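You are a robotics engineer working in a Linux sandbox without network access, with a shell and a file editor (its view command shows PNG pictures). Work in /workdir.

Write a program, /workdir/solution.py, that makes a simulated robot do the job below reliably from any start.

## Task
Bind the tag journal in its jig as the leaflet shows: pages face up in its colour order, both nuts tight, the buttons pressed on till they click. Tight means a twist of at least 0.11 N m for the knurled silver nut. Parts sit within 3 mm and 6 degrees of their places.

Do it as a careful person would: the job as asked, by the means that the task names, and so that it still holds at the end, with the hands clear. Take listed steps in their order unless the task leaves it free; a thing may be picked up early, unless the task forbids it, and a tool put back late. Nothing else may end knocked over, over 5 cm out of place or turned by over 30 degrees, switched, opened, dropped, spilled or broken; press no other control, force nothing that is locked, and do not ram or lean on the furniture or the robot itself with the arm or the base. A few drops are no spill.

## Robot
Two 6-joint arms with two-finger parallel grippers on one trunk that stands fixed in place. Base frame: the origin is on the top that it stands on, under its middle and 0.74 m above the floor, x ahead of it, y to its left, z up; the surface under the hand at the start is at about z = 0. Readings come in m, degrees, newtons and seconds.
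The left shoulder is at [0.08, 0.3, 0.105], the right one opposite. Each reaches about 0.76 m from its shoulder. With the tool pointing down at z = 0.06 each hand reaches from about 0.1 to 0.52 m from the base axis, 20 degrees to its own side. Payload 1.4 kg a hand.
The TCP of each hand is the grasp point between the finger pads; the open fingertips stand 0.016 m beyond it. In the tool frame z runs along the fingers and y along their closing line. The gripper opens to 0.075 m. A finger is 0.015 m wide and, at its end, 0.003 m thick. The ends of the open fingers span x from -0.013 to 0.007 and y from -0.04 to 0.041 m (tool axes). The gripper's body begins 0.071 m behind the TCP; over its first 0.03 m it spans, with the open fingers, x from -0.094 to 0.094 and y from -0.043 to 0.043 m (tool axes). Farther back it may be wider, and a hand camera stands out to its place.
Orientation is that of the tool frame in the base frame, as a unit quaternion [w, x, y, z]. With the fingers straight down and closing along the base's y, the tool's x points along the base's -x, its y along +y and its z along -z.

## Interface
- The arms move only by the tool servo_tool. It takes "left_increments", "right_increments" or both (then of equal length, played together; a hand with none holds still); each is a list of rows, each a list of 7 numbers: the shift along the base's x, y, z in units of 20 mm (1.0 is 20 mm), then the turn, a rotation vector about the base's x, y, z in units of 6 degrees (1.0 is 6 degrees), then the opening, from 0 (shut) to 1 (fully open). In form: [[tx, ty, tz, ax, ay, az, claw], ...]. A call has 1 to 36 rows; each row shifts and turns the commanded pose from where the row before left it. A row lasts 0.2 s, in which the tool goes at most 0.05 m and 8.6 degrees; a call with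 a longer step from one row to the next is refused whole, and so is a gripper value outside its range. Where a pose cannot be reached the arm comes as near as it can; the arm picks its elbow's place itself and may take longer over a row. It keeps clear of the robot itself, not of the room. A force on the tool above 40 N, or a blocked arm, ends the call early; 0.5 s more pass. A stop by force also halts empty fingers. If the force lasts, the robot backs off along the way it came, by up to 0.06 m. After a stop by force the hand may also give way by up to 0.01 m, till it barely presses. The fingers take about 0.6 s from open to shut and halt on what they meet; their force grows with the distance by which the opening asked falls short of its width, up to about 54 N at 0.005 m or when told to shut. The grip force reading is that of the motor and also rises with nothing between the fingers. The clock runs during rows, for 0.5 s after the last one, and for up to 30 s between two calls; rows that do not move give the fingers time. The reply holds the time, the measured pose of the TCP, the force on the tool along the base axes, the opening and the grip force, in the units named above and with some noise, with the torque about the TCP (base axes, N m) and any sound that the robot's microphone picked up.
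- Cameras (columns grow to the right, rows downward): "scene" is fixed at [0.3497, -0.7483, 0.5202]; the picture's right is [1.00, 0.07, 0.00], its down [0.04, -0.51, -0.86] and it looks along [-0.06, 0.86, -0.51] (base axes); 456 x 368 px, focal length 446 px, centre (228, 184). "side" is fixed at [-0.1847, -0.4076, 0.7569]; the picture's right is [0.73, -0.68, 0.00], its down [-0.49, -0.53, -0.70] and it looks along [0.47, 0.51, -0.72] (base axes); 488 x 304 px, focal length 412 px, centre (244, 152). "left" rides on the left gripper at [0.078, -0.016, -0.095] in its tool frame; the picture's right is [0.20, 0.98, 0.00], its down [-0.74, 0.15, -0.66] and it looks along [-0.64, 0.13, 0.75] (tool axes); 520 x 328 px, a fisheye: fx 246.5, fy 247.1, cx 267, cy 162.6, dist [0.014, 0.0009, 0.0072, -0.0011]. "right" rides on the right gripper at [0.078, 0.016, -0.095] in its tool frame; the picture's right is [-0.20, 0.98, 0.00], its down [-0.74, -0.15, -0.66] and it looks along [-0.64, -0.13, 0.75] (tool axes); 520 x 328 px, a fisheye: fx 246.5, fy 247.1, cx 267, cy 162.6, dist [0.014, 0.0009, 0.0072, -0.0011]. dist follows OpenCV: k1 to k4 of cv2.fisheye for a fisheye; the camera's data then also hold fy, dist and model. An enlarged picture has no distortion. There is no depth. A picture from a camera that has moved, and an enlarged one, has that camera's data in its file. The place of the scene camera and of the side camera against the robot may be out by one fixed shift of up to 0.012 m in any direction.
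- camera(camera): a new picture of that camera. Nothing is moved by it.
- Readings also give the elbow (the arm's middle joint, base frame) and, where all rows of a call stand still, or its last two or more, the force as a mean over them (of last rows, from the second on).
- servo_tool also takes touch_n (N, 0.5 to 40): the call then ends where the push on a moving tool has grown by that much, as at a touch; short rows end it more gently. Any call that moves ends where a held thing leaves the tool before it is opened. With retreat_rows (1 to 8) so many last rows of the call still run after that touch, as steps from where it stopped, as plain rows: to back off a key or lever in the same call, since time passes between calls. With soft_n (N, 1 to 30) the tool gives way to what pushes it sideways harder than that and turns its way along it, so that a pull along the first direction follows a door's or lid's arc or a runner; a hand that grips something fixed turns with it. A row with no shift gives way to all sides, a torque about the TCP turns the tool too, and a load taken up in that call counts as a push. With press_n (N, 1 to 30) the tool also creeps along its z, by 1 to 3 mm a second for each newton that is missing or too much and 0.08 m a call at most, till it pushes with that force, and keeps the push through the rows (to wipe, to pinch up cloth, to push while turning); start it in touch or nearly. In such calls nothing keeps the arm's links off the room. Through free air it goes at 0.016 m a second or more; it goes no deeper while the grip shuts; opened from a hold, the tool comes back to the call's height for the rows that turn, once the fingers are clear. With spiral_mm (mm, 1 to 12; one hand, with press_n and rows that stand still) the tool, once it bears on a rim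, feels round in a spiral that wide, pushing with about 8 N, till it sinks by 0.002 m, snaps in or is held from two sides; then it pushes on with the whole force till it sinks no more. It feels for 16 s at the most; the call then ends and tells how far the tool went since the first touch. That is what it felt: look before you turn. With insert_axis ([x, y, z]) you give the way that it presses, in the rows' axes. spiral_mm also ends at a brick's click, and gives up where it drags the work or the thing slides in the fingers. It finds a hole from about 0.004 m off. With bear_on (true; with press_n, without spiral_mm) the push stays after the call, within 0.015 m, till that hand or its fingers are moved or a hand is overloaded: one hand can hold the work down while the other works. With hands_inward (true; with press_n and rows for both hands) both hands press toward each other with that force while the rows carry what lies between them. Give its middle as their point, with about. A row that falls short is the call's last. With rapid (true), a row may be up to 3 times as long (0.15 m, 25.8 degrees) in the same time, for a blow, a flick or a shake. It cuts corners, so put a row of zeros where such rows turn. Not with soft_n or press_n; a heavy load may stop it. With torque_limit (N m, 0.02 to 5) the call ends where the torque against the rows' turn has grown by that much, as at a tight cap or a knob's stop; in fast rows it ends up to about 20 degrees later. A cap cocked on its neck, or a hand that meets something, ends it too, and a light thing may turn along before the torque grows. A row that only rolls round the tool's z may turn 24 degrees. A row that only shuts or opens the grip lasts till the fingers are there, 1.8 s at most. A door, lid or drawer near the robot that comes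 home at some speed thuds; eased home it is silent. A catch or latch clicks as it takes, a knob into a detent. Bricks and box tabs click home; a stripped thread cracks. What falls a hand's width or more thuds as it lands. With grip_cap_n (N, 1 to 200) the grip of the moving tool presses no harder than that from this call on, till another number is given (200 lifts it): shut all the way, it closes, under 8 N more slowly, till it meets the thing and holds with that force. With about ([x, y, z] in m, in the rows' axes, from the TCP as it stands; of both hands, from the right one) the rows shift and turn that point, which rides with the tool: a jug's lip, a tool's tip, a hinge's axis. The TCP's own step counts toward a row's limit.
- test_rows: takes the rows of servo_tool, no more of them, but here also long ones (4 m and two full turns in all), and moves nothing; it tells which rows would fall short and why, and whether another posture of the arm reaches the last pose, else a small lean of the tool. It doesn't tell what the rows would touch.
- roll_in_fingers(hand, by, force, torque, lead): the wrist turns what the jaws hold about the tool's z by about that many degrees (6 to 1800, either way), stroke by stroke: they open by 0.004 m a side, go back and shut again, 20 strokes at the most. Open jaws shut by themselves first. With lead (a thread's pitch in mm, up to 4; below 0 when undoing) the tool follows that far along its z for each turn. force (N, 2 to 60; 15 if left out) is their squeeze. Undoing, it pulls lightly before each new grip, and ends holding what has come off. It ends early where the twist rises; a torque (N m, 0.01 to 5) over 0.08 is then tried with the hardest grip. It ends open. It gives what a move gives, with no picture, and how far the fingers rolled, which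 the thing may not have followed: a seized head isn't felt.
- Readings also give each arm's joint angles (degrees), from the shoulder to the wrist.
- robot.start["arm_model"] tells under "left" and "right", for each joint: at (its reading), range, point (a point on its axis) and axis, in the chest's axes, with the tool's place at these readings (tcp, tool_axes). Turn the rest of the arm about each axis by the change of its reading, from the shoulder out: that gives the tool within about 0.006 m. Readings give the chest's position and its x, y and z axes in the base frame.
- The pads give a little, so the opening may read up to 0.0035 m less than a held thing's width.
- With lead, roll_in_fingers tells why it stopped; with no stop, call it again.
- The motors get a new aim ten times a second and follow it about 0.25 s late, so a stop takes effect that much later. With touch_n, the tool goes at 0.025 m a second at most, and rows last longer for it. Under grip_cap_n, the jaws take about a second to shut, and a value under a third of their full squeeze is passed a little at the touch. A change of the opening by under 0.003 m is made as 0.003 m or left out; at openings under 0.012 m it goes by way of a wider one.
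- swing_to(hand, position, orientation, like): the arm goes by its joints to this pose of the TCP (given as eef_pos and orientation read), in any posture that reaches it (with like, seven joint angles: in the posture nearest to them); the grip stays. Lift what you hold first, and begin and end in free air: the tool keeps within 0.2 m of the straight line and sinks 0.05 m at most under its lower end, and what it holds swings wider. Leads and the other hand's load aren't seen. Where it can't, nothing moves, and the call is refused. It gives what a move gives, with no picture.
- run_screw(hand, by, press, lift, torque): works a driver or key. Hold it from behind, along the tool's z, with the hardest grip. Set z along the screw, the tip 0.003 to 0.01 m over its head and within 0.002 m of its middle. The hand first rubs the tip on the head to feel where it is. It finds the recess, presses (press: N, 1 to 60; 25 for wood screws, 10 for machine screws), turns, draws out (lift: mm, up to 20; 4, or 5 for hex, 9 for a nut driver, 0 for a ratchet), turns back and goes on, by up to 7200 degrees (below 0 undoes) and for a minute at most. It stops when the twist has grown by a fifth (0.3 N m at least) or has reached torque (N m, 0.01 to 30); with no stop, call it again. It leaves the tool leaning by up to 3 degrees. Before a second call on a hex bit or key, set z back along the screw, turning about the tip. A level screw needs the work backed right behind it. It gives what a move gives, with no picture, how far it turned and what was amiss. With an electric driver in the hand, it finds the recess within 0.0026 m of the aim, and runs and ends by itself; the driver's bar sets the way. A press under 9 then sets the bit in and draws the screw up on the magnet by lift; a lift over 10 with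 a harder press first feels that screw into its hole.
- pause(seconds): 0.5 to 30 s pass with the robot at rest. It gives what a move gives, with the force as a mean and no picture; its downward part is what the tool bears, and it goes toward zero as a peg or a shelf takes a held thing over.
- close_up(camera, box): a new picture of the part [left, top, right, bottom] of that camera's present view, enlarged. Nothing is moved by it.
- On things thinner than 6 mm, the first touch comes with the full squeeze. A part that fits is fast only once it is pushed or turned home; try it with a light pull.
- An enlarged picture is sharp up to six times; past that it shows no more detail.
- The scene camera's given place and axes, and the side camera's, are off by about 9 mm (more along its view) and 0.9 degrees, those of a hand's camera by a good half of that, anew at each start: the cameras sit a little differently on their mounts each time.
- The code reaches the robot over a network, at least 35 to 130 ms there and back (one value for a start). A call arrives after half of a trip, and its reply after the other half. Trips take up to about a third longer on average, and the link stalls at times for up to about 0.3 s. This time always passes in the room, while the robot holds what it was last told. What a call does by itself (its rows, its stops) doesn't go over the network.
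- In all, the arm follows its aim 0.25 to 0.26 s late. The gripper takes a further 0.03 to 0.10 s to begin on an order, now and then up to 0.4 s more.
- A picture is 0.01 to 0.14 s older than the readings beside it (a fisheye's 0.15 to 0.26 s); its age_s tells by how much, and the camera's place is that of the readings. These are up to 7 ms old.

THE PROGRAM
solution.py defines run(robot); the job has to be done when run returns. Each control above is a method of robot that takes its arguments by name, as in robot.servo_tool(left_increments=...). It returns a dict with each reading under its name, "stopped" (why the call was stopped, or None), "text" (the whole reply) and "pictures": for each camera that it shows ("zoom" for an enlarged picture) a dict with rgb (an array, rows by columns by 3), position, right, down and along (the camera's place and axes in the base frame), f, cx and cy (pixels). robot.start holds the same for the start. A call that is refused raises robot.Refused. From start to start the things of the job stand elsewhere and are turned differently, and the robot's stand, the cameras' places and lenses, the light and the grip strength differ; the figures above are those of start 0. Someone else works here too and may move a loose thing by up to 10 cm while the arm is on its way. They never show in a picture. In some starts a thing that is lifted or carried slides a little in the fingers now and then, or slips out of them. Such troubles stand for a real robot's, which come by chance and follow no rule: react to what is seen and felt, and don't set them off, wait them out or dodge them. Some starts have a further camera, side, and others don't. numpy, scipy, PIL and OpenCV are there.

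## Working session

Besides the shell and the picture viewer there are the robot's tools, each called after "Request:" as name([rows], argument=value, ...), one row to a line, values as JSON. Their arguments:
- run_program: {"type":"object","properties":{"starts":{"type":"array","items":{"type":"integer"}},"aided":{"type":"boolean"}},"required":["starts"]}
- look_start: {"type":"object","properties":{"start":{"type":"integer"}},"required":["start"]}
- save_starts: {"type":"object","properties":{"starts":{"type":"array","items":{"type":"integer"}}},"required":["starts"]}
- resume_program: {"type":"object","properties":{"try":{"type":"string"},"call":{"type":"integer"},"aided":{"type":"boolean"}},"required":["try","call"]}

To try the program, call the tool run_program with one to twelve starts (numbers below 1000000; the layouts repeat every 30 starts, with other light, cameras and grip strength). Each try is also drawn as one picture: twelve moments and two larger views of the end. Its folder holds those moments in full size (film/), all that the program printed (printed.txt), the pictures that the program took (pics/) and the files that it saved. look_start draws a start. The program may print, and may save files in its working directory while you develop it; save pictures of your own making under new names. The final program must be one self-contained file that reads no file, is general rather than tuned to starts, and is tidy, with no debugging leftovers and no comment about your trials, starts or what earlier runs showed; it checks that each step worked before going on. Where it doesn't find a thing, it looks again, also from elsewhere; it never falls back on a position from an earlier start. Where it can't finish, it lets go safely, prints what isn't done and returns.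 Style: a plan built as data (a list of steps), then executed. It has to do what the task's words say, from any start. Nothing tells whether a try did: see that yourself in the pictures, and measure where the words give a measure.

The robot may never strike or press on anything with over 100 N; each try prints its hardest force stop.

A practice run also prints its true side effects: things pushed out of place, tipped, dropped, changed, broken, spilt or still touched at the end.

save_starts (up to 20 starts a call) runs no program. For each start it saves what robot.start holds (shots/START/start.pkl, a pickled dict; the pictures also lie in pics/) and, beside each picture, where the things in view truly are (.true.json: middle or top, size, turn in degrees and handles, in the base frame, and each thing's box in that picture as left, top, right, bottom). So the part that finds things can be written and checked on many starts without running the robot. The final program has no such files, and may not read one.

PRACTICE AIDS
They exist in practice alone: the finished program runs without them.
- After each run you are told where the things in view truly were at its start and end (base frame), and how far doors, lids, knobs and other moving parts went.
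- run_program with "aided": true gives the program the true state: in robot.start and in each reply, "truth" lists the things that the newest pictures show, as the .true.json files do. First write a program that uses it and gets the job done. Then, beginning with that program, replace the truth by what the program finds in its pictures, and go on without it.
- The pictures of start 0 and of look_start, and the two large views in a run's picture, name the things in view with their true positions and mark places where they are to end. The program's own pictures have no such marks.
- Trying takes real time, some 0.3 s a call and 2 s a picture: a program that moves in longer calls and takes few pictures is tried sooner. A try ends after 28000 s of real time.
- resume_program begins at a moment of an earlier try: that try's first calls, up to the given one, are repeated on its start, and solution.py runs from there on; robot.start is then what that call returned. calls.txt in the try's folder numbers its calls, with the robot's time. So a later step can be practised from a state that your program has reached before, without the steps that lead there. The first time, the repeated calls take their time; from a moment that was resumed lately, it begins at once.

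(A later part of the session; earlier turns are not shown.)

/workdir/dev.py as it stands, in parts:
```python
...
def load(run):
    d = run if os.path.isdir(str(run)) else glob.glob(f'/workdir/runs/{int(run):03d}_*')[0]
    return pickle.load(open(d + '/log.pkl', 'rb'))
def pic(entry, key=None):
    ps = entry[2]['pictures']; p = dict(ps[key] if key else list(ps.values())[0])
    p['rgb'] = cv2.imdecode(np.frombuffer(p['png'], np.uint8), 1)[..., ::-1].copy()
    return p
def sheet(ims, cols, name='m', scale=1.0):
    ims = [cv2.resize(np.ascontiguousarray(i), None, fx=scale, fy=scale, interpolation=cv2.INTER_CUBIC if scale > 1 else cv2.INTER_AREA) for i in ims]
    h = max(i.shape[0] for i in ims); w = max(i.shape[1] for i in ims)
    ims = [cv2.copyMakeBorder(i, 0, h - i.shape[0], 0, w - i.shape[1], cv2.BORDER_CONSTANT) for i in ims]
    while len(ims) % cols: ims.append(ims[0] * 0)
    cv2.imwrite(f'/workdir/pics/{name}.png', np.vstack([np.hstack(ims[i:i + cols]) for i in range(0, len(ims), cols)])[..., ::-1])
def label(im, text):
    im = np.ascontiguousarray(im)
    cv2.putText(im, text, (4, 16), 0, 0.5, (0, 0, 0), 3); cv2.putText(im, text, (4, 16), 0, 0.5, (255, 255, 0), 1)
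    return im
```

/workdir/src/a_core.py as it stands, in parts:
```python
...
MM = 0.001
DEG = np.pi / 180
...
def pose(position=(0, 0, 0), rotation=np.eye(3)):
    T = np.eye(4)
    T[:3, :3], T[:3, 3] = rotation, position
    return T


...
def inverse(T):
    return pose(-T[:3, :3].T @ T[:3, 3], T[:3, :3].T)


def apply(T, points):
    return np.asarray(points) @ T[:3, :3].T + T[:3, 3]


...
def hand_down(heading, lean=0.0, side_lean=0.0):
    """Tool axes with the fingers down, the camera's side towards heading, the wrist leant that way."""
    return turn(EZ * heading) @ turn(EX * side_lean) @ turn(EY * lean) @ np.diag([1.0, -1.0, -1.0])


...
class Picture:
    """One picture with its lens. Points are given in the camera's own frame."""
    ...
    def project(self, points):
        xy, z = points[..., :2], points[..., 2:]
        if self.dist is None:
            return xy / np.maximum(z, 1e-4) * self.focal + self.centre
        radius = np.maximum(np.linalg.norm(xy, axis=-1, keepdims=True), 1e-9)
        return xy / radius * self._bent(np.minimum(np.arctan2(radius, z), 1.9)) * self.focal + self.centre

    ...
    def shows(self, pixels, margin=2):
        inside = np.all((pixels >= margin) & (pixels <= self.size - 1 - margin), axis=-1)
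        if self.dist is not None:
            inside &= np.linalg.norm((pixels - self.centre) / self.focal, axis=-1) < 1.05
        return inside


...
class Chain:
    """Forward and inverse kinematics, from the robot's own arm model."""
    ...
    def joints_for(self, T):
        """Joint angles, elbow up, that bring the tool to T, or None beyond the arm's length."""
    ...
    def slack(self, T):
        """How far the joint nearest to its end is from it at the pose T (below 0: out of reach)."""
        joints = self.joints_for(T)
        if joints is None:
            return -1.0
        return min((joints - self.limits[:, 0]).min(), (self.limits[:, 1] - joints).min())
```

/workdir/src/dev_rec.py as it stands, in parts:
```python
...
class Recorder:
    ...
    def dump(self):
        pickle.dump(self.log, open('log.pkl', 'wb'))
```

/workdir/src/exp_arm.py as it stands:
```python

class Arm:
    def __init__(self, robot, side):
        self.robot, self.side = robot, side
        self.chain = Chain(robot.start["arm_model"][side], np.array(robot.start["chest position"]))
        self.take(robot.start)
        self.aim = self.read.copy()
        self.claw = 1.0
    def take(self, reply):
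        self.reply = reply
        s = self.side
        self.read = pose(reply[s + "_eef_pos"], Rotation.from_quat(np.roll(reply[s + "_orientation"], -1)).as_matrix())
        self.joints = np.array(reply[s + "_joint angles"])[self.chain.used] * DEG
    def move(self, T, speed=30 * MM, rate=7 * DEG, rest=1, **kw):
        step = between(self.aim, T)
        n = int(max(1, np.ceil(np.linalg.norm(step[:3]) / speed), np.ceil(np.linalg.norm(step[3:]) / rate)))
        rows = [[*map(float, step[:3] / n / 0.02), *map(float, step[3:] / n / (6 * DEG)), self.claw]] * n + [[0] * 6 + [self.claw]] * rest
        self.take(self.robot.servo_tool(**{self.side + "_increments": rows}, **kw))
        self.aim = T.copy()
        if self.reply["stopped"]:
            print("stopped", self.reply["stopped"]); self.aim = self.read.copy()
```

View /workdir/pics/m.png

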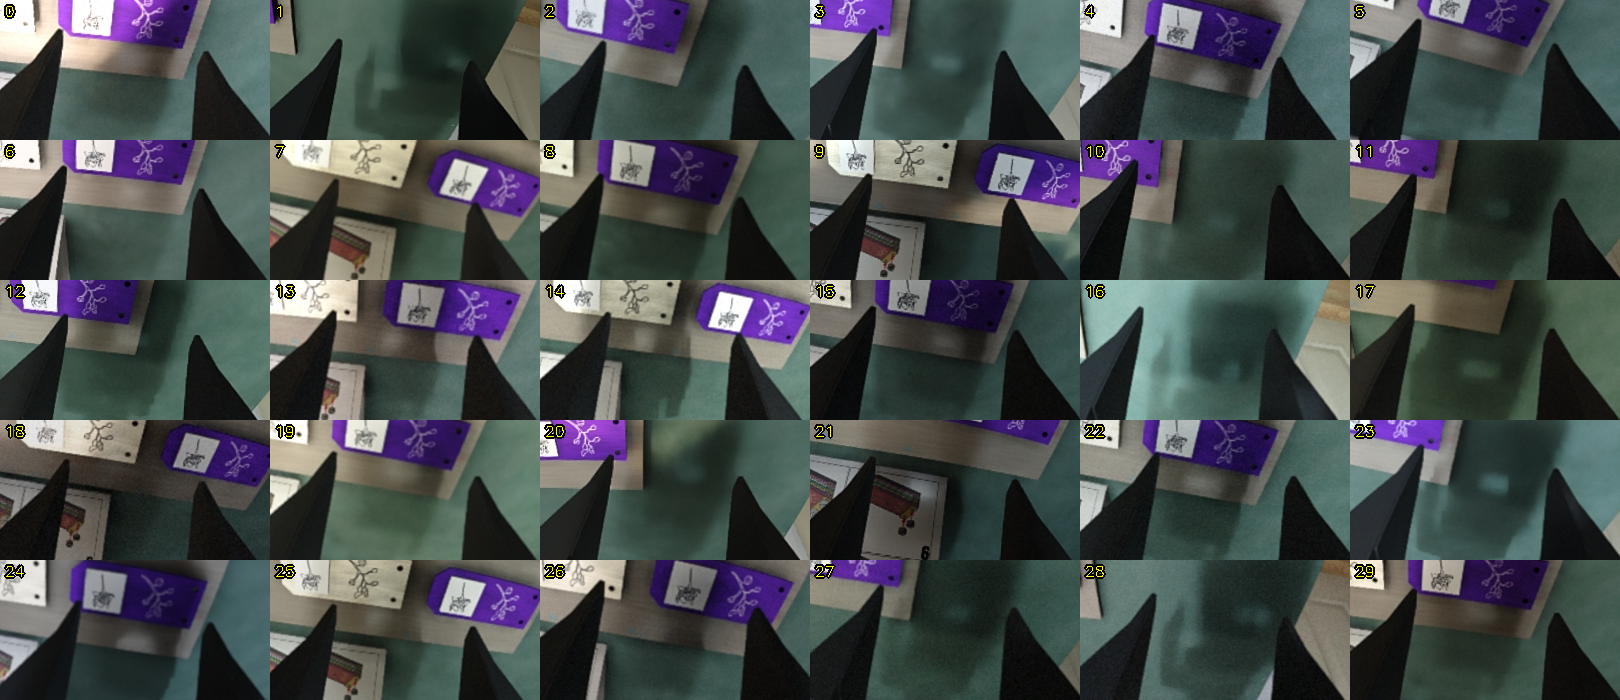

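```bash
cd /workdir
python3 - <<'E'
from dev import *
exec(open('src/a_core.py').read())
d=pickle.load(open('shots/0/start.pkl','rb'))
ch={s:Chain(d['arm_model'][s],np.array(d['chest position'])) for s in('left','right')}
def T(x,y,z,h,l): return pose((x,y,z),hand_down(h*DEG,l*DEG))@pose((0,0,-.012))
for b in[(.243,.095),(.243,.195),(.243,.295),(.243,.395),(.193,.345)]:
    print(b); px,py=b[0]+.105,b[1]-.263
    for n,dx,dy in[('black',0,0),('teal',.095,0),('purple',.19,0),('yellow',.095,-.15),('cream',.19,-.15),('pink',.095,-.49),('red',.19,-.49)]:
        x,y=b[0]+dx,b[1]+dy+.0535; out=''
        for s in ch:
            for h in(90,-90):
                for off in(0,.025,.05):
                    ok=[l for l in range(-30,41,5) if min(ch[s].slack(T(*p,h,l)) for p in[(x,y-off,.018),(x,y-off,.055),(px,py-off,.085),(px,py-off,.018)])>6*DEG and min(ch[s].joints_for(T(*p,h,l))[2] for p in[(x,y-off,.055),(px,py-off,.085)])>25*DEG]
                    if ok: out+=f' | {s[0]}{h:+d} off{off*1000:.0f} {ok[0]}..{ok[-1]}'
        print('  ',n,out)
E
```

```text
(0.243, 0.095)
   black  | l+90 off0 30..40 | l+90 off25 35..40 | l+90 off50 40..40 | r-90 off0 10..40 | r-90 off25 10..40 | r-90 off50 5..40
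   teal  | l+90 off0 30..40 | l+90 off25 35..40 | l+90 off50 40..40 | r-90 off0 20..40 | r-90 off25 15..40 | r-90 off50 15..40
   purple  | l+90 off0 30..40 | l+90 off25 35..40 | l+90 off50 40..40 | r-90 off0 40..40 | r-90 off25 35..40 | r-90 off50 30..40
   yellow  | l+90 off0 30..40 | l+90 off25 35..40 | l+90 off50 40..40 | r-90 off0 0..40 | r-90 off25 -5..40 | r-90 off50 -10..40
   cream  | l+90 off0 30..40 | l+90 off25 35..40 | l+90 off50 40..40 | r+90 off50 -30..-25 | r-90 off0 10..40 | r-90 off25 10..40 | r-90 off50 5..40
   pink  | r+90 off0 -30..5 | r+90 off25 -30..15 | r+90 off50 -30..20 | r-90 off0 -20..30 | r-90 off25 -20..20 | r-90 off50 -25..15
   red  | r+90 off0 -30..5 | r+90 off25 -30..15 | r+90 off50 -25..20 | r-90 off0 -20..35 | r-90 off25 -20..30 | r-90 off50 -25..25
(0.243, 0.195)
   black  | l+90 off0 15..40 | l+90 off25 15..40 | l+90 off50 20..40 | r-90 off0 30..40 | r-90 off25 25..40 | r-90 off50 20..40
   teal  | l+90 off0 15..40 | l+90 off25 15..40 | l+90 off50 20..40 | r-90 off0 40..40 | r-90 off25 35..40 | r-90 off50 30..40
   purple  | l+90 off0 15..40 | l+90 off25 15..40 | l+90 off50 20..40
   yellow  | l+90 off0 15..40 | l+90 off25 15..40 | l+90 off50 20..40 | r-90 off0 15..40 | r-90 off25 10..40 | r-90 off50 5..40
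   cream  | l+90 off0 15..40 | l+90 off25 15..40 | l+90 off50 20..40 | r-90 off0 30..40 | r-90 off25 25..40 | r-90 off50 20..40
   pink  | l+90 off0 40..40 | r+90 off25 -30..-20 | r+90 off50 -30..-10 | r-90 off0 -5..40 | r-90 off25 -5..40 | r-90 off50 -10..40
   red  | r+90 off25 -30..-20 | r+90 off50 -30..-10 | r-90 off0 -5..40 | r-90 off25 -5..40 | r-90 off50 -10..40
(0.243, 0.295)
   black  | l+90 off0 0..20 | l+90 off25 5..25 | l+90 off50 5..30 | r-90 off50 40..40
   teal  | l+90 off0 0..25 | l+90 off25 5..35 | l+90 off50 5..40
   purple  | l+90 off0 0..35 | l+90 off25 5..40 | l+90 off50 5..40
   yellow  | l+90 off0 0..40 | l+90 off25 5..40 | l+90 off50 5..40 | r-90 off0 30..40 | r-90 off25 25..40 | r-90 off50 20..40
   cream  | l+90 off0 0..40 | l+90 off25 5..40 | l+90 off50 5..40 | r-90 off50 40..40
   pink  | l+90 off0 20..40 | l+90 off25 25..40 | l+90 off50 30..40 | r-90 off0 10..40 | r-90 off25 5..40 | r-90 off50 5..40
   red  | l+90 off0 35..40 | l+90 off25 40..40 | r-90 off0 10..40 | r-90 off25 5..40 | r-90 off50 5..40
(0.243, 0.395)
   black  | l+90 off25 -10..-5 | l+90 off50 -5..5 | l-90 off0 -30..-5 | l-90 off25 -30..-15 | l-90 off50 -30..-25
   teal  | l+90 off0 -10..0 | l+90 off25 -10..5 | l+90 off50 -5..15 | l-90 off0 -25..-5 | l-90 off25 -30..-15 | l-90 off50 -30..-25
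   purple  | l+90 off0 -10..10 | l+90 off25 -10..15 | l+90 off50 -5..25 | l-90 off0 -10..-5 | l-90 off25 -15..-15
   yellow  | l+90 off0 -10..40 | l+90 off25 -10..40 | l+90 off50 -5..40 | l-90 off0 -30..-5 | l-90 off25 -30..-15 | l-90 off50 -30..-25 | r-90 off50 40..40
   cream  | l+90 off0 -10..40 | l+90 off25 -10..40 | l+90 off50 -5..40 | l-90 off0 -30..-5 | l-90 off25 -30..-15 | l-90 off50 -30..-25
   pink  | l+90 off0 5..40 | l+90 off25 10..40 | l+90 off50 10..40 | r-90 off0 25..40 | r-90 off25 20..40 | r-90 off50 15..40
   red  | l+90 off0 20..40 | l+90 off25 25..40 | l+90 off50 25..40 | r-90 off0 25..40 | r-90 off25 20..40 | r-90 off50 15..40
(0.193, 0.345)
   black  | l+90 off0 -10..-5 | l+90 off25 -5..5 | l+90 off50 -5..10
   teal  | l+90 off0 -10..10 | l+90 off25 -5..15 | l+90 off50 -5..20
   purple  | l+90 off0 -10..20 | l+90 off25 -5..25 | l+90 off50 -5..30
   yellow  | l+90 off0 -10..40 | l+90 off25 -5..40 | l+90 off50 -5..40 | r-90 off0 35..40 | r-90 off25 30..40 | r-90 off50 25..40
   cream  | l+90 off0 -10..40 | l+90 off25 -5..40 | l+90 off50 -5..40 | r-90 off50 40..40
   pink  | l+90 off0 5..40 | l+90 off25 10..40 | l+90 off50 15..40 | r-90 off0 10..40 | r-90 off25 5..40 | r-90 off50 5..40
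   red  | l+90 off0 15..40 | l+90 off25 20..40 | l+90 off50 25..40 | r-90 off0 10..40 | r-90 off25 5..40 | r-90 off50 5..40
```

```bash
cd /workdir; cat > src/exp3.py <<'E'

def run(robot):
    robot = Recorder(robot)
    try:
        for side, s in (("left", 1), ("right", -1)):
            arm = Arm(robot, side)
            poses = [(.3,.24,.125,90,0),(.3,.11,.125,90,0),(.27,-.01,.12,90,10),(.17,.13,.12,170,0),(.3,.37,.125,90,0)]
            if s < 0: poses += [(.3,.4,.125,180,0),(.28,.43,.125,270,0),(.26,.55,.125,270,0)]
            for x, y, z, h, l in poses:
                T = pose((x, s * y, z), hand_down(s * h * DEG, l * DEG))
                arm.move(T, speed=45*MM, rate=8.4*DEG)
                r = robot.camera(camera=side)
                p = Picture(r["pictures"][side])
                for t in r["truth"]:
                    if "nut" in t["name"] or "button" in t["name"]:
                        c = apply(inverse(p.read), t["centre"]); u = p.project(c)
                        if np.linalg.norm(c) < .3 and p.shows(u, 10) and u[1] < 170:
                            robot.close_up(camera=side, box=[int(v) for v in (max(0, u[0] - 40), max(0, u[1] - 40), min(520, u[0] + 40), u[1] + 40)])
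    finally:
        robot.dump()
E
cat src/a_core.py src/dev_rec.py src/exp_arm.py src/exp3.py > solution.py
python3 - <<'E'
from dev import *
exec(open('src/a_core.py').read())
d=pickle.load(open('shots/0/start.pkl','rb'))
c=Chain(d['arm_model']['left'],np.array(d['chest position']))
for x,y,z,h,l in [(.3,.24,.125,90,0),(.3,.11,.125,90,0),(.27,-.01,.12,90,10),(.17,.13,.12,170,0),(.3,.37,.125,90,0),(.3,.4,.125,180,0),(.28,.43,.125,270,0),(.26,.55,.125,270,0)]:
    print(round(c.slack(pose((x,y,z),hand_down(h*DEG,l*DEG)))/DEG),end=' ')
print()
for s in range(30):
    d=pickle.load(open(f'shots/{s}/start.pkl','rb')); print(np.round(np.r_[d['left_eef_pos'],d['right_eef_pos']]*1000).astype(int),end='')
E
```

```text
13 11 16 13 12 12 13 10 
[ 398  297  130  398 -298  131][ 397  297  133  399 -297  131][ 399  297  132  398 -298  131][ 399  298  132  399 -298  131][ 400  298  116  397 -297  132][ 398  297  138  399 -298  131][ 398  297  133  398 -298  131][ 399  297  131  399 -298  131][ 399  297  121  400 -298  131][ 399  297  132  398 -298  132][ 400  297  113  399 -297  131][ 399  297  132  399 -297  131][ 399  297  130  397 -298  132][ 398  298  123  400 -298  131][ 399  298  132  399 -297  131][ 399  297  130  399 -297  131][ 400  298  109  399 -297  131][ 399  297  116  397 -298  132][ 397  297  133  400 -298  131][ 398  297  132  399 -298  131][ 397  298  132  399 -298  131][ 399  297  133  399 -297  131][ 399  297  132  399 -298  131][ 399  298  132  398 -297  131][ 400  297  118  400 -298  131][ 398  298  134  399 -297  131][ 399  297  121  399 -298  131][ 399  297  138  398 -298  131][ 398  297  132  399 -298  131][ 397  298  127  400 -297  130]
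```

Request:
run_program(starts=[0,1,2,3,4,5,7,9,16,17,21,28], aided=true)

```text
start 0: the program ran to its end; ended at 31 s after 30 calls; force stops 0; side effects: none; picture: runs/008_start0/film.png
truly, at the start (base frame, m): black tag page middle [0.243, 0.295, 0.02], turned -90.0 degrees; brown spacer strip middle [0.233, 0.18, 0.019], turned -90.0 degrees; pink tag page middle [0.338, -0.195, 0.02], turned -90.0 degrees; brown spacer strip middle [0.233, 0.124, 0.019], turned -90.0 degrees; cream tag page middle [0.433, 0.145, 0.02], turned -90.0 degrees; brown spacer strip middle [0.233, 0.068, 0.019], turned -90.0 degrees; teal tag page middle [0.338, 0.295, 0.02], turned -90.0 degrees; brown spacer strip middle [0.233, 0.012, 0.019], turned -90.0 degrees; yellow tag page middle [0.338, 0.145, 0.02], turned -90.0 degrees; brown spacer strip middle [0.233, -0.044, 0.019], turned -90.0 degrees; purple tag page middle [0.433, 0.295, 0.02], turned -90.0 degrees; brown spacer strip middle [0.233, -0.1, 0.019], turned -90.0 degrees; red front cover middle [0.433, -0.195, 0.022], turned -90.0 degrees; brass binding bar middle [0.233, -0.18, 0.019], turned -90.0 degrees; knurled silver nut middle [0.11, 0.001, 0.006], turned 85.0 degrees; knurled silver nut middle [0.065, -0.1, 0.006], turned 15.0 degrees
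truly, at the end (base frame, m): black tag page middle [0.243, 0.295, 0.02], turned -90.0 degrees; brown spacer strip middle [0.233, 0.18, 0.019], turned -90.0 degrees; pink tag page middle [0.338, -0.195, 0.02], turned -90.0 degrees; brown spacer strip middle [0.233, 0.124, 0.019], turned -90.0 degrees; cream tag page middle [0.433, 0.145, 0.02], turned -90.0 degrees; brown spacer strip middle [0.233, 0.068, 0.019], turned -90.0 degrees; teal tag page middle [0.338, 0.295, 0.02], turned -90.0 degrees; brown spacer strip middle [0.233, 0.012, 0.019], turned -90.0 degrees; yellow tag page middle [0.338, 0.145, 0.02], turned -90.0 degrees; brown spacer strip middle [0.233, -0.044, 0.019], turned -90.0 degrees; purple tag page middle [0.433, 0.295, 0.02], turned -90.0 degrees; brown spacer strip middle [0.233, -0.1, 0.019], turned -90.0 degrees; red front cover middle [0.433, -0.195, 0.022], turned -90.0 degrees; brass binding bar middle [0.233, -0.18, 0.019], turned -90.0 degrees; knurled silver nut middle [0.11, 0.001, 0.006], turned 85.0 degrees; knurled silver nut middle [0.065, -0.1, 0.006], turned 15.0 degrees

start 1: the program ran to its end; ended at 33 s after 29 calls; force stops 0; side effects: none; picture: runs/008_start1/film.png
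truly, at the start (base frame, m): black tag page middle [0.243, 0.095, 0.02], turned -90.0 degrees; brown spacer strip middle [0.233, -0.02, 0.019], turned -90.0 degrees; pink tag page middle [0.338, -0.395, 0.02], turned -90.0 degrees; brown spacer strip middle [0.233, -0.076, 0.019], turned -90.0 degrees; cream tag page middle [0.433, -0.055, 0.02], turned -90.0 degrees; brown spacer strip middle [0.233, -0.132, 0.019], turned -90.0 degrees; teal tag page middle [0.338, 0.095, 0.02], turned -90.0 degrees; brown spacer strip middle [0.233, -0.188, 0.019], turned -90.0 degrees; yellow tag page middle [0.338, -0.055, 0.02], turned -90.0 degrees; brown spacer strip middle [0.233, -0.244, 0.019], turned -90.0 degrees; purple tag page middle [0.433, 0.095, 0.02], turned -90.0 degrees; brown spacer strip middle [0.233, -0.3, 0.019], turned -90.0 degrees; red front cover middle [0.433, -0.395, 0.022], turned -90.0 degrees; brass binding bar middle [0.233, -0.38, 0.019], turned -90.0 degrees; knurled silver nut middle [0.254, -0.571, 0.015], turned -171.0 degrees; knurled silver nut middle [0.177, -0.56, 0.007], turned -93.0 degrees
truly, at the end (base frame, m): black tag page middle [0.243, 0.095, 0.02], turned -90.0 degrees; brown spacer strip middle [0.233, -0.02, 0.019], turned -90.0 degrees; pink tag page middle [0.338, -0.395, 0.02], turned -90.0 degrees; brown spacer strip middle [0.233, -0.076, 0.019], turned -90.0 degrees; cream tag page middle [0.433, -0.055, 0.02], turned -90.0 degrees; brown spacer strip middle [0.233, -0.132, 0.019], turned -90.0 degrees; teal tag page middle [0.338, 0.095, 0.02], turned -90.0 degrees; brown spacer strip middle [0.233, -0.188, 0.019], turned -90.0 degrees; yellow tag page middle [0.338, -0.055, 0.02], turned -90.0 degrees;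 brown spacer strip middle [0.233, -0.244, 0.019], turned -90.0 degrees; purple tag page middle [0.433, 0.095, 0.02], turned -90.0 degrees; brown spacer strip middle [0.233, -0.3, 0.019], turned -90.0 degrees; red front cover middle [0.433, -0.395, 0.022], turned -90.0 degrees; brass binding bar middle [0.233, -0.38, 0.019], turned -90.0 degrees; knurled silver nut middle [0.254, -0.571, 0.015], turned -171.0 degrees; knurled silver nut middle [0.177, -0.56, 0.007], turned -93.0 degrees

start 2: the program ran to its end; ended at 31 s after 32 calls; force stops 0; side effects: none; picture: runs/008_start2/film.png
truly, at the start (base frame, m): black tag page middle [0.243, 0.245, 0.02], turned -90.0 degrees; brown spacer strip middle [0.233, 0.13, 0.019], turned -90.0 degrees; pink tag page middle [0.338, -0.245, 0.02], turned -90.0 degrees; brown spacer strip middle [0.233, 0.074, 0.019], turned -90.0 degrees; cream tag page middle [0.433, 0.095, 0.02], turned -90.0 degrees; brown spacer strip middle [0.233, 0.018, 0.019], turned -90.0 degrees; teal tag page middle [0.338, 0.245, 0.02], turned -90.0 degrees; brown spacer strip middle [0.233, -0.038, 0.019], turned -90.0 degrees; yellow tag page middle [0.338, 0.095, 0.02], turned -90.0 degrees; brown spacer strip middle [0.233, -0.094, 0.019], turned -90.0 degrees; purple tag page middle [0.433, 0.245, 0.02], turned -90.0 degrees; brown spacer strip middle [0.233, -0.15, 0.019], turned -90.0 degrees; red front cover middle [0.433, -0.245, 0.022], turned -90.0 degrees; brass binding bar middle [0.233, -0.23, 0.019], turned -90.0 degrees; knurled silver nut middle [0.164, -0.076, 0.006], turned -64.0 degrees; knurled silver nut middle [0.132, -0.256, 0.006], turned -108.0 degrees
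truly, at the end (base frame, m): black tag page middle [0.243, 0.245, 0.02], turned -90.0 degrees; brown spacer strip middle [0.233, 0.13, 0.019], turned -90.0 degrees; pink tag page middle [0.338, -0.245, 0.02], turned -90.0 degrees; brown spacer strip middle [0.233, 0.074, 0.019], turned -90.0 degrees; cream tag page middle [0.433, 0.095, 0.02], turned -90.0 degrees; brown spacer strip middle [0.233, 0.018, 0.019], turned -90.0 degrees; teal tag page middle [0.338, 0.245, 0.02], turned -90.0 degrees; brown spacer strip middle [0.233, -0.038, 0.019], turned -90.0 degrees; yellow tag page middle [0.338, 0.095, 0.02], turned -90.0 degrees; brown spacer strip middle [0.233, -0.094, 0.019], turned -90.0 degrees; purple tag page middle [0.433, 0.245, 0.02], turned -90.0 degrees; brown spacer strip middle [0.233, -0.15, 0.019], turned -90.0 degrees; red front cover middle [0.433, -0.245, 0.022], turned -90.0 degrees; brass binding bar middle [0.233, -0.23, 0.019], turned -90.0 degrees; knurled silver nut middle [0.164, -0.076, 0.006], turned -64.0 degrees; knurled silver nut middle [0.132, -0.256, 0.006], turned -108.0 degrees

start 3: the program ran to its end; ended at 33 s after 30 calls; force stops 0; side effects: none; picture: runs/008_start3/film.png
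truly, at the start (base frame, m): black tag page middle [0.243, 0.195, 0.02], turned -90.0 degrees; brown spacer strip middle [0.233, 0.08, 0.019], turned -90.0 degrees; pink tag page middle [0.338, -0.295, 0.02], turned -90.0 degrees; brown spacer strip middle [0.233, 0.024, 0.019], turned -90.0 degrees; cream tag page middle [0.433, 0.045, 0.02], turned -90.0 degrees; brown spacer strip middle [0.233, -0.032, 0.019], turned -90.0 degrees; teal tag page middle [0.338, 0.195, 0.02], turned -90.0 degrees; brown spacer strip middle [0.233, -0.088, 0.019], turned -90.0 degrees; yellow tag page middle [0.338, 0.045, 0.02], turned -90.0 degrees; brown spacer strip middle [0.233, -0.144, 0.019], turned -90.0 degrees; purple tag page middle [0.433, 0.195, 0.02], turned -90.0 degrees; brown spacer strip middle [0.233, -0.2, 0.019], turned -90.0 degrees; red front cover middle [0.433, -0.295, 0.022], turned -90.0 degrees; brass binding bar middle [0.233, -0.28, 0.019], turned -90.0 degrees; knurled silver nut middle [0.165, -0.077, 0.006], turned 3.0 degrees; knurled silver nut middle [0.109, -0.183, 0.006], turned 52.0 degrees
truly, at the end (base frame, m): black tag page middle [0.243, 0.195, 0.02], turned -90.0 degrees; brown spacer strip middle [0.233, 0.08, 0.019], turned -90.0 degrees; pink tag page middle [0.338, -0.295, 0.02], turned -90.0 degrees; brown spacer strip middle [0.233, 0.024, 0.019], turned -90.0 degrees; cream tag page middle [0.433, 0.045, 0.02], turned -90.0 degrees; brown spacer strip middle [0.233, -0.032, 0.019], turned -90.0 degrees; teal tag page middle [0.338, 0.195, 0.02], turned -90.0 degrees; brown spacer strip middle [0.233, -0.088, 0.019], turned -90.0 degrees; yellow tag page middle [0.338, 0.045, 0.02], turned -90.0 degrees; brown spacer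 strip middle [0.233, -0.144, 0.019], turned -90.0 degrees; purple tag page middle [0.433, 0.195, 0.02], turned -90.0 degrees; brown spacer strip middle [0.233, -0.2, 0.019], turned -90.0 degrees; red front cover middle [0.433, -0.295, 0.022], turned -90.0 degrees; brass binding bar middle [0.233, -0.28, 0.019], turned -90.0 degrees; knurled silver nut middle [0.165, -0.077, 0.006], turned 3.0 degrees; knurled silver nut middle [0.109, -0.183, 0.006], turned 52.0 degrees

start 4: the program ran to its end; ended at 31 s after 31 calls; force stops 0; side effects: none; picture: runs/008_start4/film.png
truly, at the start (base frame, m): black tag page middle [0.243, 0.295, 0.02], turned -90.0 degrees; brown spacer strip middle [0.233, 0.18, 0.019], turned -90.0 degrees; pink tag page middle [0.338, -0.195, 0.02], turned -90.0 degrees; brown spacer strip middle [0.233, 0.124, 0.019], turned -90.0 degrees; cream tag page middle [0.433, 0.145, 0.02], turned -90.0 degrees; brown spacer strip middle [0.233, 0.068, 0.019], turned -90.0 degrees; teal tag page middle [0.338, 0.295, 0.02], turned -90.0 degrees; brown spacer strip middle [0.233, 0.012, 0.019], turned -90.0 degrees; yellow tag page middle [0.338, 0.145, 0.02], turned -90.0 degrees; brown spacer strip middle [0.233, -0.044, 0.019], turned -90.0 degrees; purple tag page middle [0.433, 0.295, 0.02], turned -90.0 degrees; brown spacer strip middle [0.233, -0.1, 0.019], turned -90.0 degrees; red front cover middle [0.433, -0.195, 0.022], turned -90.0 degrees; brass binding bar middle [0.233, -0.18, 0.019], turned -90.0 degrees; knurled silver nut middle [0.284, -0.422, 0.007], turned 174.0 degrees; knurled silver nut middle [0.219, -0.362, 0.015], turned 78.0 degrees
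truly, at the end (base frame, m): black tag page middle [0.243, 0.295, 0.02], turned -90.0 degrees; brown spacer strip middle [0.233, 0.18, 0.019], turned -90.0 degrees; pink tag page middle [0.338, -0.195, 0.02], turned -90.0 degrees; brown spacer strip middle [0.233, 0.124, 0.019], turned -90.0 degrees; cream tag page middle [0.433, 0.145, 0.02], turned -90.0 degrees; brown spacer strip middle [0.233, 0.068, 0.019], turned -90.0 degrees; teal tag page middle [0.338, 0.295, 0.02], turned -90.0 degrees; brown spacer strip middle [0.233, 0.012, 0.019], turned -90.0 degrees; yellow tag page middle [0.338, 0.145, 0.02], turned -90.0 degrees; brown spacer strip middle [0.233, -0.044, 0.019], turned -90.0 degrees; purple tag page middle [0.433, 0.295, 0.02], turned -90.0 degrees; brown spacer strip middle [0.233, -0.1, 0.019], turned -90.0 degrees; red front cover middle [0.433, -0.195, 0.022], turned -90.0 degrees; brass binding bar middle [0.233, -0.18, 0.019], turned -90.0 degrees; knurled silver nut middle [0.284, -0.422, 0.007], turned 174.0 degrees; knurled silver nut middle [0.219, -0.362, 0.015], turned 78.0 degrees

start 5: the program ran to its end; ended at 34 s after 33 calls; force stops 0; side effects: none; picture: runs/008_start5/film.png
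truly, at the start (base frame, m): black tag page middle [0.243, 0.295, 0.02], turned -90.0 degrees; brown spacer strip middle [0.233, 0.18, 0.019], turned -90.0 degrees; pink tag page middle [0.338, -0.195, 0.02], turned -90.0 degrees; brown spacer strip middle [0.233, 0.124, 0.019], turned -90.0 degrees; cream tag page middle [0.433, 0.145, 0.02], turned -90.0 degrees; brown spacer strip middle [0.233, 0.068, 0.019], turned -90.0 degrees; teal tag page middle [0.338, 0.295, 0.02], turned -90.0 degrees; brown spacer strip middle [0.233, 0.012, 0.019], turned -90.0 degrees; yellow tag page middle [0.338, 0.145, 0.02], turned -90.0 degrees; brown spacer strip middle [0.233, -0.044, 0.019], turned -90.0 degrees; purple tag page middle [0.433, 0.295, 0.02], turned -90.0 degrees; brown spacer strip middle [0.233, -0.1, 0.019], turned -90.0 degrees; red front cover middle [0.433, -0.195, 0.022], turned -90.0 degrees; brass binding bar middle [0.233, -0.18, 0.019], turned -90.0 degrees; knurled silver nut middle [0.194, -0.262, 0.015], turned -115.0 degrees; knurled silver nut middle [0.267, -0.135, 0.015], turned 16.0 degrees
truly, at the end (base frame, m): black tag page middle [0.243, 0.295, 0.02], turned -90.0 degrees; brown spacer strip middle [0.233, 0.18, 0.019], turned -90.0 degrees; pink tag page middle [0.338, -0.195, 0.02], turned -90.0 degrees; brown spacer strip middle [0.233, 0.124, 0.019], turned -90.0 degrees; cream tag page middle [0.433, 0.145, 0.02], turned -90.0 degrees; brown spacer strip middle [0.233, 0.068, 0.019], turned -90.0 degrees; teal tag page middle [0.338, 0.295, 0.02], turned -90.0 degrees; brown spacer strip middle [0.233, 0.012, 0.019], turned -90.0 degrees; yellow tag page middle [0.338, 0.145, 0.02], turned -90.0 degrees; brown spacer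 strip middle [0.233, -0.044, 0.019], turned -90.0 degrees; purple tag page middle [0.433, 0.295, 0.02], turned -90.0 degrees; brown spacer strip middle [0.233, -0.1, 0.019], turned -90.0 degrees; red front cover middle [0.433, -0.195, 0.022], turned -90.0 degrees; brass binding bar middle [0.233, -0.18, 0.019], turned -90.0 degrees; knurled silver nut middle [0.194, -0.262, 0.015], turned -115.0 degrees; knurled silver nut middle [0.267, -0.135, 0.015], turned 16.0 degrees

start 7: the program ran to its end; ended at 32 s after 31 calls; force stops 0; side effects: none; picture: runs/008_start7/film.png
truly, at the start (base frame, m): black tag page middle [0.243, 0.395, 0.02], turned -90.0 degrees; brown spacer strip middle [0.233, 0.28, 0.019], turned -90.0 degrees; pink tag page middle [0.338, -0.095, 0.02], turned -90.0 degrees; brown spacer strip middle [0.233, 0.224, 0.019], turned -90.0 degrees; cream tag page middle [0.433, 0.245, 0.02], turned -90.0 degrees; brown spacer strip middle [0.233, 0.168, 0.019], turned -90.0 degrees; teal tag page middle [0.338, 0.395, 0.02], turned -90.0 degrees; brown spacer strip middle [0.233, 0.112, 0.019], turned -90.0 degrees; yellow tag page middle [0.338, 0.245, 0.02], turned -90.0 degrees; brown spacer strip middle [0.233, 0.056, 0.019], turned -90.0 degrees; purple tag page middle [0.433, 0.395, 0.02], turned -90.0 degrees; brown spacer strip middle [0.233, 0.0, 0.019], turned -90.0 degrees; red front cover middle [0.433, -0.095, 0.022], turned -90.0 degrees; brass binding bar middle [0.233, -0.08, 0.019], turned -90.0 degrees; knurled silver nut middle [0.12, 0.095, 0.006], turned -107.0 degrees; knurled silver nut middle [0.173, -0.16, 0.006], turned 83.0 degrees
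truly, at the end (base frame, m): black tag page middle [0.243, 0.395, 0.02], turned -90.0 degrees; brown spacer strip middle [0.233, 0.28, 0.019], turned -90.0 degrees; pink tag page middle [0.338, -0.095, 0.02], turned -90.0 degrees; brown spacer strip middle [0.233, 0.224, 0.019], turned -90.0 degrees; cream tag page middle [0.433, 0.245, 0.02], turned -90.0 degrees; brown spacer strip middle [0.233, 0.168, 0.019], turned -90.0 degrees; teal tag page middle [0.338, 0.395, 0.02], turned -90.0 degrees; brown spacer strip middle [0.233, 0.112, 0.019], turned -90.0 degrees; yellow tag page middle [0.338, 0.245, 0.02], turned -90.0 degrees; brown spacer strip middle [0.233, 0.056, 0.019], turned -90.0 degrees; purple tag page middle [0.433, 0.395, 0.02], turned -90.0 degrees; brown spacer strip middle [0.233, 0.0, 0.019], turned -90.0 degrees; red front cover middle [0.433, -0.095, 0.022], turned -90.0 degrees; brass binding bar middle [0.233, -0.08, 0.019], turned -90.0 degrees; knurled silver nut middle [0.12, 0.095, 0.006], turned -107.0 degrees; knurled silver nut middle [0.173, -0.16, 0.006], turned 83.0 degrees

start 9: the program ran to its end; ended at 31 s after 33 calls; force stops 0; side effects: none; picture: runs/008_start9/film.png
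truly, at the start (base frame, m): black tag page middle [0.243, 0.395, 0.02], turned -90.0 degrees; brown spacer strip middle [0.233, 0.28, 0.019], turned -90.0 degrees; pink tag page middle [0.338, -0.095, 0.02], turned -90.0 degrees; brown spacer strip middle [0.233, 0.224, 0.019], turned -90.0 degrees; cream tag page middle [0.433, 0.245, 0.02], turned -90.0 degrees; brown spacer strip middle [0.233, 0.168, 0.019], turned -90.0 degrees; teal tag page middle [0.338, 0.395, 0.02], turned -90.0 degrees; brown spacer strip middle [0.233, 0.112, 0.019], turned -90.0 degrees; yellow tag page middle [0.338, 0.245, 0.02], turned -90.0 degrees; brown spacer strip middle [0.233, 0.056, 0.019], turned -90.0 degrees; purple tag page middle [0.433, 0.395, 0.02], turned -90.0 degrees; brown spacer strip middle [0.233, 0.0, 0.019], turned -90.0 degrees; red front cover middle [0.433, -0.095, 0.022], turned -90.0 degrees; brass binding bar middle [0.233, -0.08, 0.019], turned -90.0 degrees; knurled silver nut middle [0.148, 0.034, 0.006], turned -101.0 degrees; knurled silver nut middle [0.299, -0.267, 0.015], turned -180.0 degrees
truly, at the end (base frame, m): black tag page middle [0.243, 0.395, 0.02], turned -90.0 degrees; brown spacer strip middle [0.233, 0.28, 0.019], turned -90.0 degrees; pink tag page middle [0.338, -0.095, 0.02], turned -90.0 degrees; brown spacer strip middle [0.233, 0.224, 0.019], turned -90.0 degrees; cream tag page middle [0.433, 0.245, 0.02], turned -90.0 degrees; brown spacer strip middle [0.233, 0.168, 0.019], turned -90.0 degrees; teal tag page middle [0.338, 0.395, 0.02], turned -90.0 degrees; brown spacer strip middle [0.233, 0.112, 0.019], turned -90.0 degrees; yellow tag page middle [0.338, 0.245, 0.02], turned -90.0 degrees; brown spacer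 strip middle [0.233, 0.056, 0.019], turned -90.0 degrees; purple tag page middle [0.433, 0.395, 0.02], turned -90.0 degrees; brown spacer strip middle [0.233, 0.0, 0.019], turned -90.0 degrees; red front cover middle [0.433, -0.095, 0.022], turned -90.0 degrees; brass binding bar middle [0.233, -0.08, 0.019], turned -90.0 degrees; knurled silver nut middle [0.148, 0.034, 0.006], turned -101.0 degrees; knurled silver nut middle [0.299, -0.267, 0.015], turned -180.0 degrees

start 16: the program ran to its end; ended at 33 s after 30 calls; force stops 0; side effects: none; picture: runs/008_start16/film.png
truly, at the start (base frame, m): black tag page middle [0.243, 0.095, 0.02], turned -90.0 degrees; brown spacer strip middle [0.233, -0.02, 0.019], turned -90.0 degrees; pink tag page middle [0.338, -0.395, 0.02], turned -90.0 degrees; brown spacer strip middle [0.233, -0.076, 0.019], turned -90.0 degrees; cream tag page middle [0.433, -0.055, 0.02], turned -90.0 degrees; brown spacer strip middle [0.233, -0.132, 0.019], turned -90.0 degrees; teal tag page middle [0.338, 0.095, 0.02], turned -90.0 degrees; brown spacer strip middle [0.233, -0.188, 0.019], turned -90.0 degrees; yellow tag page middle [0.338, -0.055, 0.02], turned -90.0 degrees; brown spacer strip middle [0.233, -0.244, 0.019], turned -90.0 degrees; purple tag page middle [0.433, 0.095, 0.02], turned -90.0 degrees; brown spacer strip middle [0.233, -0.3, 0.019], turned -90.0 degrees; red front cover middle [0.433, -0.395, 0.022], turned -90.0 degrees; brass binding bar middle [0.233, -0.38, 0.019], turned -90.0 degrees; large cream button middle [0.361, -0.492, 0.014], turned 96.0 degrees; small teal button middle [0.399, -0.587, 0.014], turned 70.0 degrees
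truly, at the end (base frame, m): black tag page middle [0.243, 0.095, 0.02], turned -90.0 degrees; brown spacer strip middle [0.233, -0.02, 0.019], turned -90.0 degrees; pink tag page middle [0.338, -0.395, 0.02], turned -90.0 degrees; brown spacer strip middle [0.233, -0.076, 0.019], turned -90.0 degrees; cream tag page middle [0.433, -0.055, 0.02], turned -90.0 degrees; brown spacer strip middle [0.233, -0.132, 0.019], turned -90.0 degrees; teal tag page middle [0.338, 0.095, 0.02], turned -90.0 degrees; brown spacer strip middle [0.233, -0.188, 0.019], turned -90.0 degrees; yellow tag page middle [0.338, -0.055, 0.02], turned -90.0 degrees; brown spacer strip middle [0.233, -0.244, 0.019], turned -90.0 degrees; purple tag page middle [0.433, 0.095, 0.02], turned -90.0 degrees; brown spacer strip middle [0.233, -0.3, 0.019], turned -90.0 degrees; red front cover middle [0.433, -0.395, 0.022], turned -90.0 degrees; brass binding bar middle [0.233, -0.38, 0.019], turned -90.0 degrees; knurled silver nut middle [0.173, -0.586, 0.006], turned 9.0 degrees; knurled silver nut middle [0.174, -0.358, 0.009], turned -20.0 degrees

start 17: the program ran to its end; ended at 31 s after 29 calls; force stops 0; side effects: none; picture: runs/008_start17/film.png
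truly, at the start (base frame, m): black tag page middle [0.193, 0.245, 0.02], turned -90.0 degrees; brown spacer strip middle [0.183, 0.13, 0.019], turned -90.0 degrees; pink tag page middle [0.288, -0.245, 0.02], turned -90.0 degrees; brown spacer strip middle [0.183, 0.074, 0.019], turned -90.0 degrees; cream tag page middle [0.383, 0.095, 0.02], turned -90.0 degrees; brown spacer strip middle [0.183, 0.018, 0.019], turned -90.0 degrees; teal tag page middle [0.288, 0.245, 0.02], turned -90.0 degrees; brown spacer strip middle [0.183, -0.038, 0.019], turned -90.0 degrees; yellow tag page middle [0.288, 0.095, 0.02], turned -90.0 degrees; brown spacer strip middle [0.183, -0.094, 0.019], turned -90.0 degrees; purple tag page middle [0.383, 0.245, 0.02], turned -90.0 degrees; brown spacer strip middle [0.183, -0.15, 0.019], turned -90.0 degrees; red front cover middle [0.383, -0.245, 0.022], turned -90.0 degrees; brass binding bar middle [0.183, -0.23, 0.019], turned -90.0 degrees; knurled silver nut middle [0.188, -0.404, 0.015], turned -139.0 degrees; large cream button middle [0.418, -0.451, 0.014], turned -123.0 degrees
truly, at the end (base frame, m): black tag page middle [0.193, 0.245, 0.02], turned -90.0 degrees; brown spacer strip middle [0.183, 0.13, 0.019], turned -90.0 degrees; pink tag page middle [0.288, -0.245, 0.02], turned -90.0 degrees; brown spacer strip middle [0.183, 0.074, 0.019], turned -90.0 degrees; cream tag page middle [0.383, 0.095, 0.02], turned -90.0 degrees; brown spacer strip middle [0.183, 0.018, 0.019], turned -90.0 degrees; teal tag page middle [0.288, 0.245, 0.02], turned -90.0 degrees; brown spacer strip middle [0.183, -0.038, 0.019], turned -90.0 degrees; yellow tag page middle [0.288, 0.095, 0.02], turned -90.0 degrees; brown spacer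 strip middle [0.183, -0.094, 0.019], turned -90.0 degrees; purple tag page middle [0.383, 0.245, 0.02], turned -90.0 degrees; brown spacer strip middle [0.183, -0.15, 0.019], turned -90.0 degrees; red front cover middle [0.383, -0.245, 0.022], turned -90.0 degrees; brass binding bar middle [0.183, -0.23, 0.019], turned -90.0 degrees; knurled silver nut middle [0.188, -0.404, 0.015], turned -139.0 degrees; large cream button middle [0.418, -0.451, 0.014], turned -123.0 degrees

start 21: the program ran to its end; ended at 33 s after 33 calls; force stops 0; side effects: none; picture: runs/008_start21/film.png
truly, at the start (base frame, m): black tag page middle [0.193, 0.345, 0.02], turned -90.0 degrees; brown spacer strip middle [0.183, 0.23, 0.019], turned -90.0 degrees; pink tag page middle [0.288, -0.145, 0.02], turned -90.0 degrees; brown spacer strip middle [0.183, 0.174, 0.019], turned -90.0 degrees; cream tag page middle [0.383, 0.195, 0.02], turned -90.0 degrees; brown spacer strip middle [0.183, 0.118, 0.019], turned -90.0 degrees; teal tag page middle [0.288, 0.345, 0.02], turned -90.0 degrees; brown spacer strip middle [0.183, 0.062, 0.019], turned -90.0 degrees; yellow tag page middle [0.288, 0.195, 0.02], turned -90.0 degrees; brown spacer strip middle [0.183, 0.006, 0.019], turned -90.0 degrees; purple tag page middle [0.383, 0.345, 0.02], turned -90.0 degrees; brown spacer strip middle [0.183, -0.05, 0.019], turned -90.0 degrees; red front cover middle [0.383, -0.145, 0.022], turned -90.0 degrees; brass binding bar middle [0.183, -0.13, 0.019], turned -90.0 degrees; knurled silver nut middle [0.215, -0.255, 0.015], turned -127.0 degrees; knurled silver nut middle [0.137, -0.082, 0.015], turned 138.0 degrees
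truly, at the end (base frame, m): black tag page middle [0.193, 0.345, 0.02], turned -90.0 degrees; brown spacer strip middle [0.183, 0.23, 0.019], turned -90.0 degrees; pink tag page middle [0.288, -0.145, 0.02], turned -90.0 degrees; brown spacer strip middle [0.183, 0.174, 0.019], turned -90.0 degrees; cream tag page middle [0.383, 0.195, 0.02], turned -90.0 degrees; brown spacer strip middle [0.183, 0.118, 0.019], turned -90.0 degrees; teal tag page middle [0.288, 0.345, 0.02], turned -90.0 degrees; brown spacer strip middle [0.183, 0.062, 0.019], turned -90.0 degrees; yellow tag page middle [0.288, 0.195, 0.02], turned -90.0 degrees; brown spacer strip middle [0.183, 0.006, 0.019], turned -90.0 degrees; purple tag page middle [0.383, 0.345, 0.02], turned -90.0 degrees; brown spacer strip middle [0.183, -0.05, 0.019], turned -90.0 degrees; red front cover middle [0.383, -0.145, 0.022], turned -90.0 degrees; brass binding bar middle [0.183, -0.13, 0.019], turned -90.0 degrees; knurled silver nut middle [0.215, -0.255, 0.015], turned -127.0 degrees; knurled silver nut middle [0.137, -0.082, 0.015], turned 138.0 degrees

start 28: the program ran to its end; ended at 31 s after 31 calls; force stops 0; side effects: none; picture: runs/008_start28/film.png
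truly, at the start (base frame, m): black tag page middle [0.243, 0.095, 0.02], turned -90.0 degrees; brown spacer strip middle [0.233, -0.02, 0.019], turned -90.0 degrees; pink tag page middle [0.338, -0.395, 0.02], turned -90.0 degrees; brown spacer strip middle [0.233, -0.076, 0.019], turned -90.0 degrees; cream tag page middle [0.433, -0.055, 0.02], turned -90.0 degrees; brown spacer strip middle [0.233, -0.132, 0.019], turned -90.0 degrees; teal tag page middle [0.338, 0.095, 0.02], turned -90.0 degrees; brown spacer strip middle [0.233, -0.188, 0.019], turned -90.0 degrees; yellow tag page middle [0.338, -0.055, 0.02], turned -90.0 degrees; brown spacer strip middle [0.233, -0.244, 0.019], turned -90.0 degrees; purple tag page middle [0.433, 0.095, 0.02], turned -90.0 degrees; brown spacer strip middle [0.233, -0.3, 0.019], turned -90.0 degrees; red front cover middle [0.433, -0.395, 0.022], turned -90.0 degrees; brass binding bar middle [0.233, -0.38, 0.019], turned -90.0 degrees; knurled silver nut middle [0.282, -0.544, 0.015], turned 95.0 degrees; knurled silver nut middle [0.287, -0.302, 0.015], turned -14.0 degrees
truly, at the end (base frame, m): black tag page middle [0.243, 0.095, 0.02], turned -90.0 degrees; brown spacer strip middle [0.233, -0.02, 0.019], turned -90.0 degrees; pink tag page middle [0.338, -0.395, 0.02], turned -90.0 degrees; brown spacer strip middle [0.233, -0.076, 0.019], turned -90.0 degrees; cream tag page middle [0.433, -0.055, 0.02], turned -90.0 degrees; brown spacer strip middle [0.233, -0.132, 0.019], turned -90.0 degrees; teal tag page middle [0.338, 0.095, 0.02], turned -90.0 degrees; brown spacer strip middle [0.233, -0.188, 0.019], turned -90.0 degrees; yellow tag page middle [0.338, -0.055, 0.02], turned -90.0 degrees; brown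 spacer strip middle [0.233, -0.244, 0.019], turned -90.0 degrees; purple tag page middle [0.433, 0.095, 0.02], turned -90.0 degrees; brown spacer strip middle [0.233, -0.3, 0.019], turned -90.0 degrees; red front cover middle [0.433, -0.395, 0.022], turned -90.0 degrees; brass binding bar middle [0.233, -0.38, 0.019], turned -90.0 degrees; knurled silver nut middle [0.282, -0.544, 0.015], turned 95.0 degrees; knurled silver nut middle [0.287, -0.302, 0.015], turned -14.0 degrees
```

```bash
cd /workdir; python3 - <<'E'
from dev import *
exec(open('src/a_core.py').read())
ims=[]
for s in [0,1,2,3,4,5,7,9,16,17,21,28]:
    L=load(f'runs/008_start{s}'); seen={}
    for i,e in enumerate(L):
        for k,v in e[2].items():
            if 'reach' in k: print(s,i,v)
        if e[0]=='camera':
            truth=e[2]['truth']
            for t in truth:
                if 'nut' in t['name'] or 'button' in t['name']: seen.setdefault(tuple(t['centre']),[t,None,9])
        if e[0]=='close_up':
            p=Picture(pic(e))
            for c,v in seen.items():
                x=apply(inverse(p.read),c); u=p.project(x)
                if np.linalg.norm(u-260)<110 and np.linalg.norm(x)<v[2]: v[1]=p.rgb; v[2]=np.linalg.norm(x)
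    print(s,[(v[0]['name'].split()[1],[round(x*1000) for x in c],v[0]['tilt']) for c,v in seen.items()])
    for c,v in seen.items():
        if v[1] is not None: ims.append(label(cv2.resize(v[1],(220,220),interpolation=cv2.INTER_AREA),f"{s} {v[0]['tilt']}"))
sheet(ims,8)
E
```

```text
0 [('silver', [110, 1, 6], 0), ('silver', [65, -100, 6], 0)]
1 [('silver', [254, -571, 15], 0), ('silver', [177, -560, 7], 90)]
2 [('silver', [164, -76, 6], 0), ('silver', [132, -256, 6], 0)]
3 [('silver', [165, -77, 6], 0), ('silver', [109, -183, 6], 0)]
4 [('silver', [284, -422, 7], 90), ('silver', [219, -362, 15], 0)]
5 [('silver', [194, -262, 15], 0), ('silver', [267, -135, 15], 0)]
7 [('silver', [120, 95, 6], 0), ('silver', [173, -160, 6], 0)]
9 [('silver', [148, 34, 6], 0), ('silver', [299, -267, 15], 0)]
16 [('cream', [361, -492, 14], 0), ('teal', [399, -587, 14], 0), ('silver', [174, -358, 9], 39), ('silver', [173, -586, 6], 0)]
17 [('silver', [188, -404, 15], 0), ('cream', [418, -451, 14], 0), ('silver', [16, -96, 6], 0)]
21 [('silver', [215, -255, 15], 0), ('silver', [137, -82, 15], 0)]
28 [('silver', [282, -544, 15], 0), ('silver', [287, -302, 15], 0)]
```

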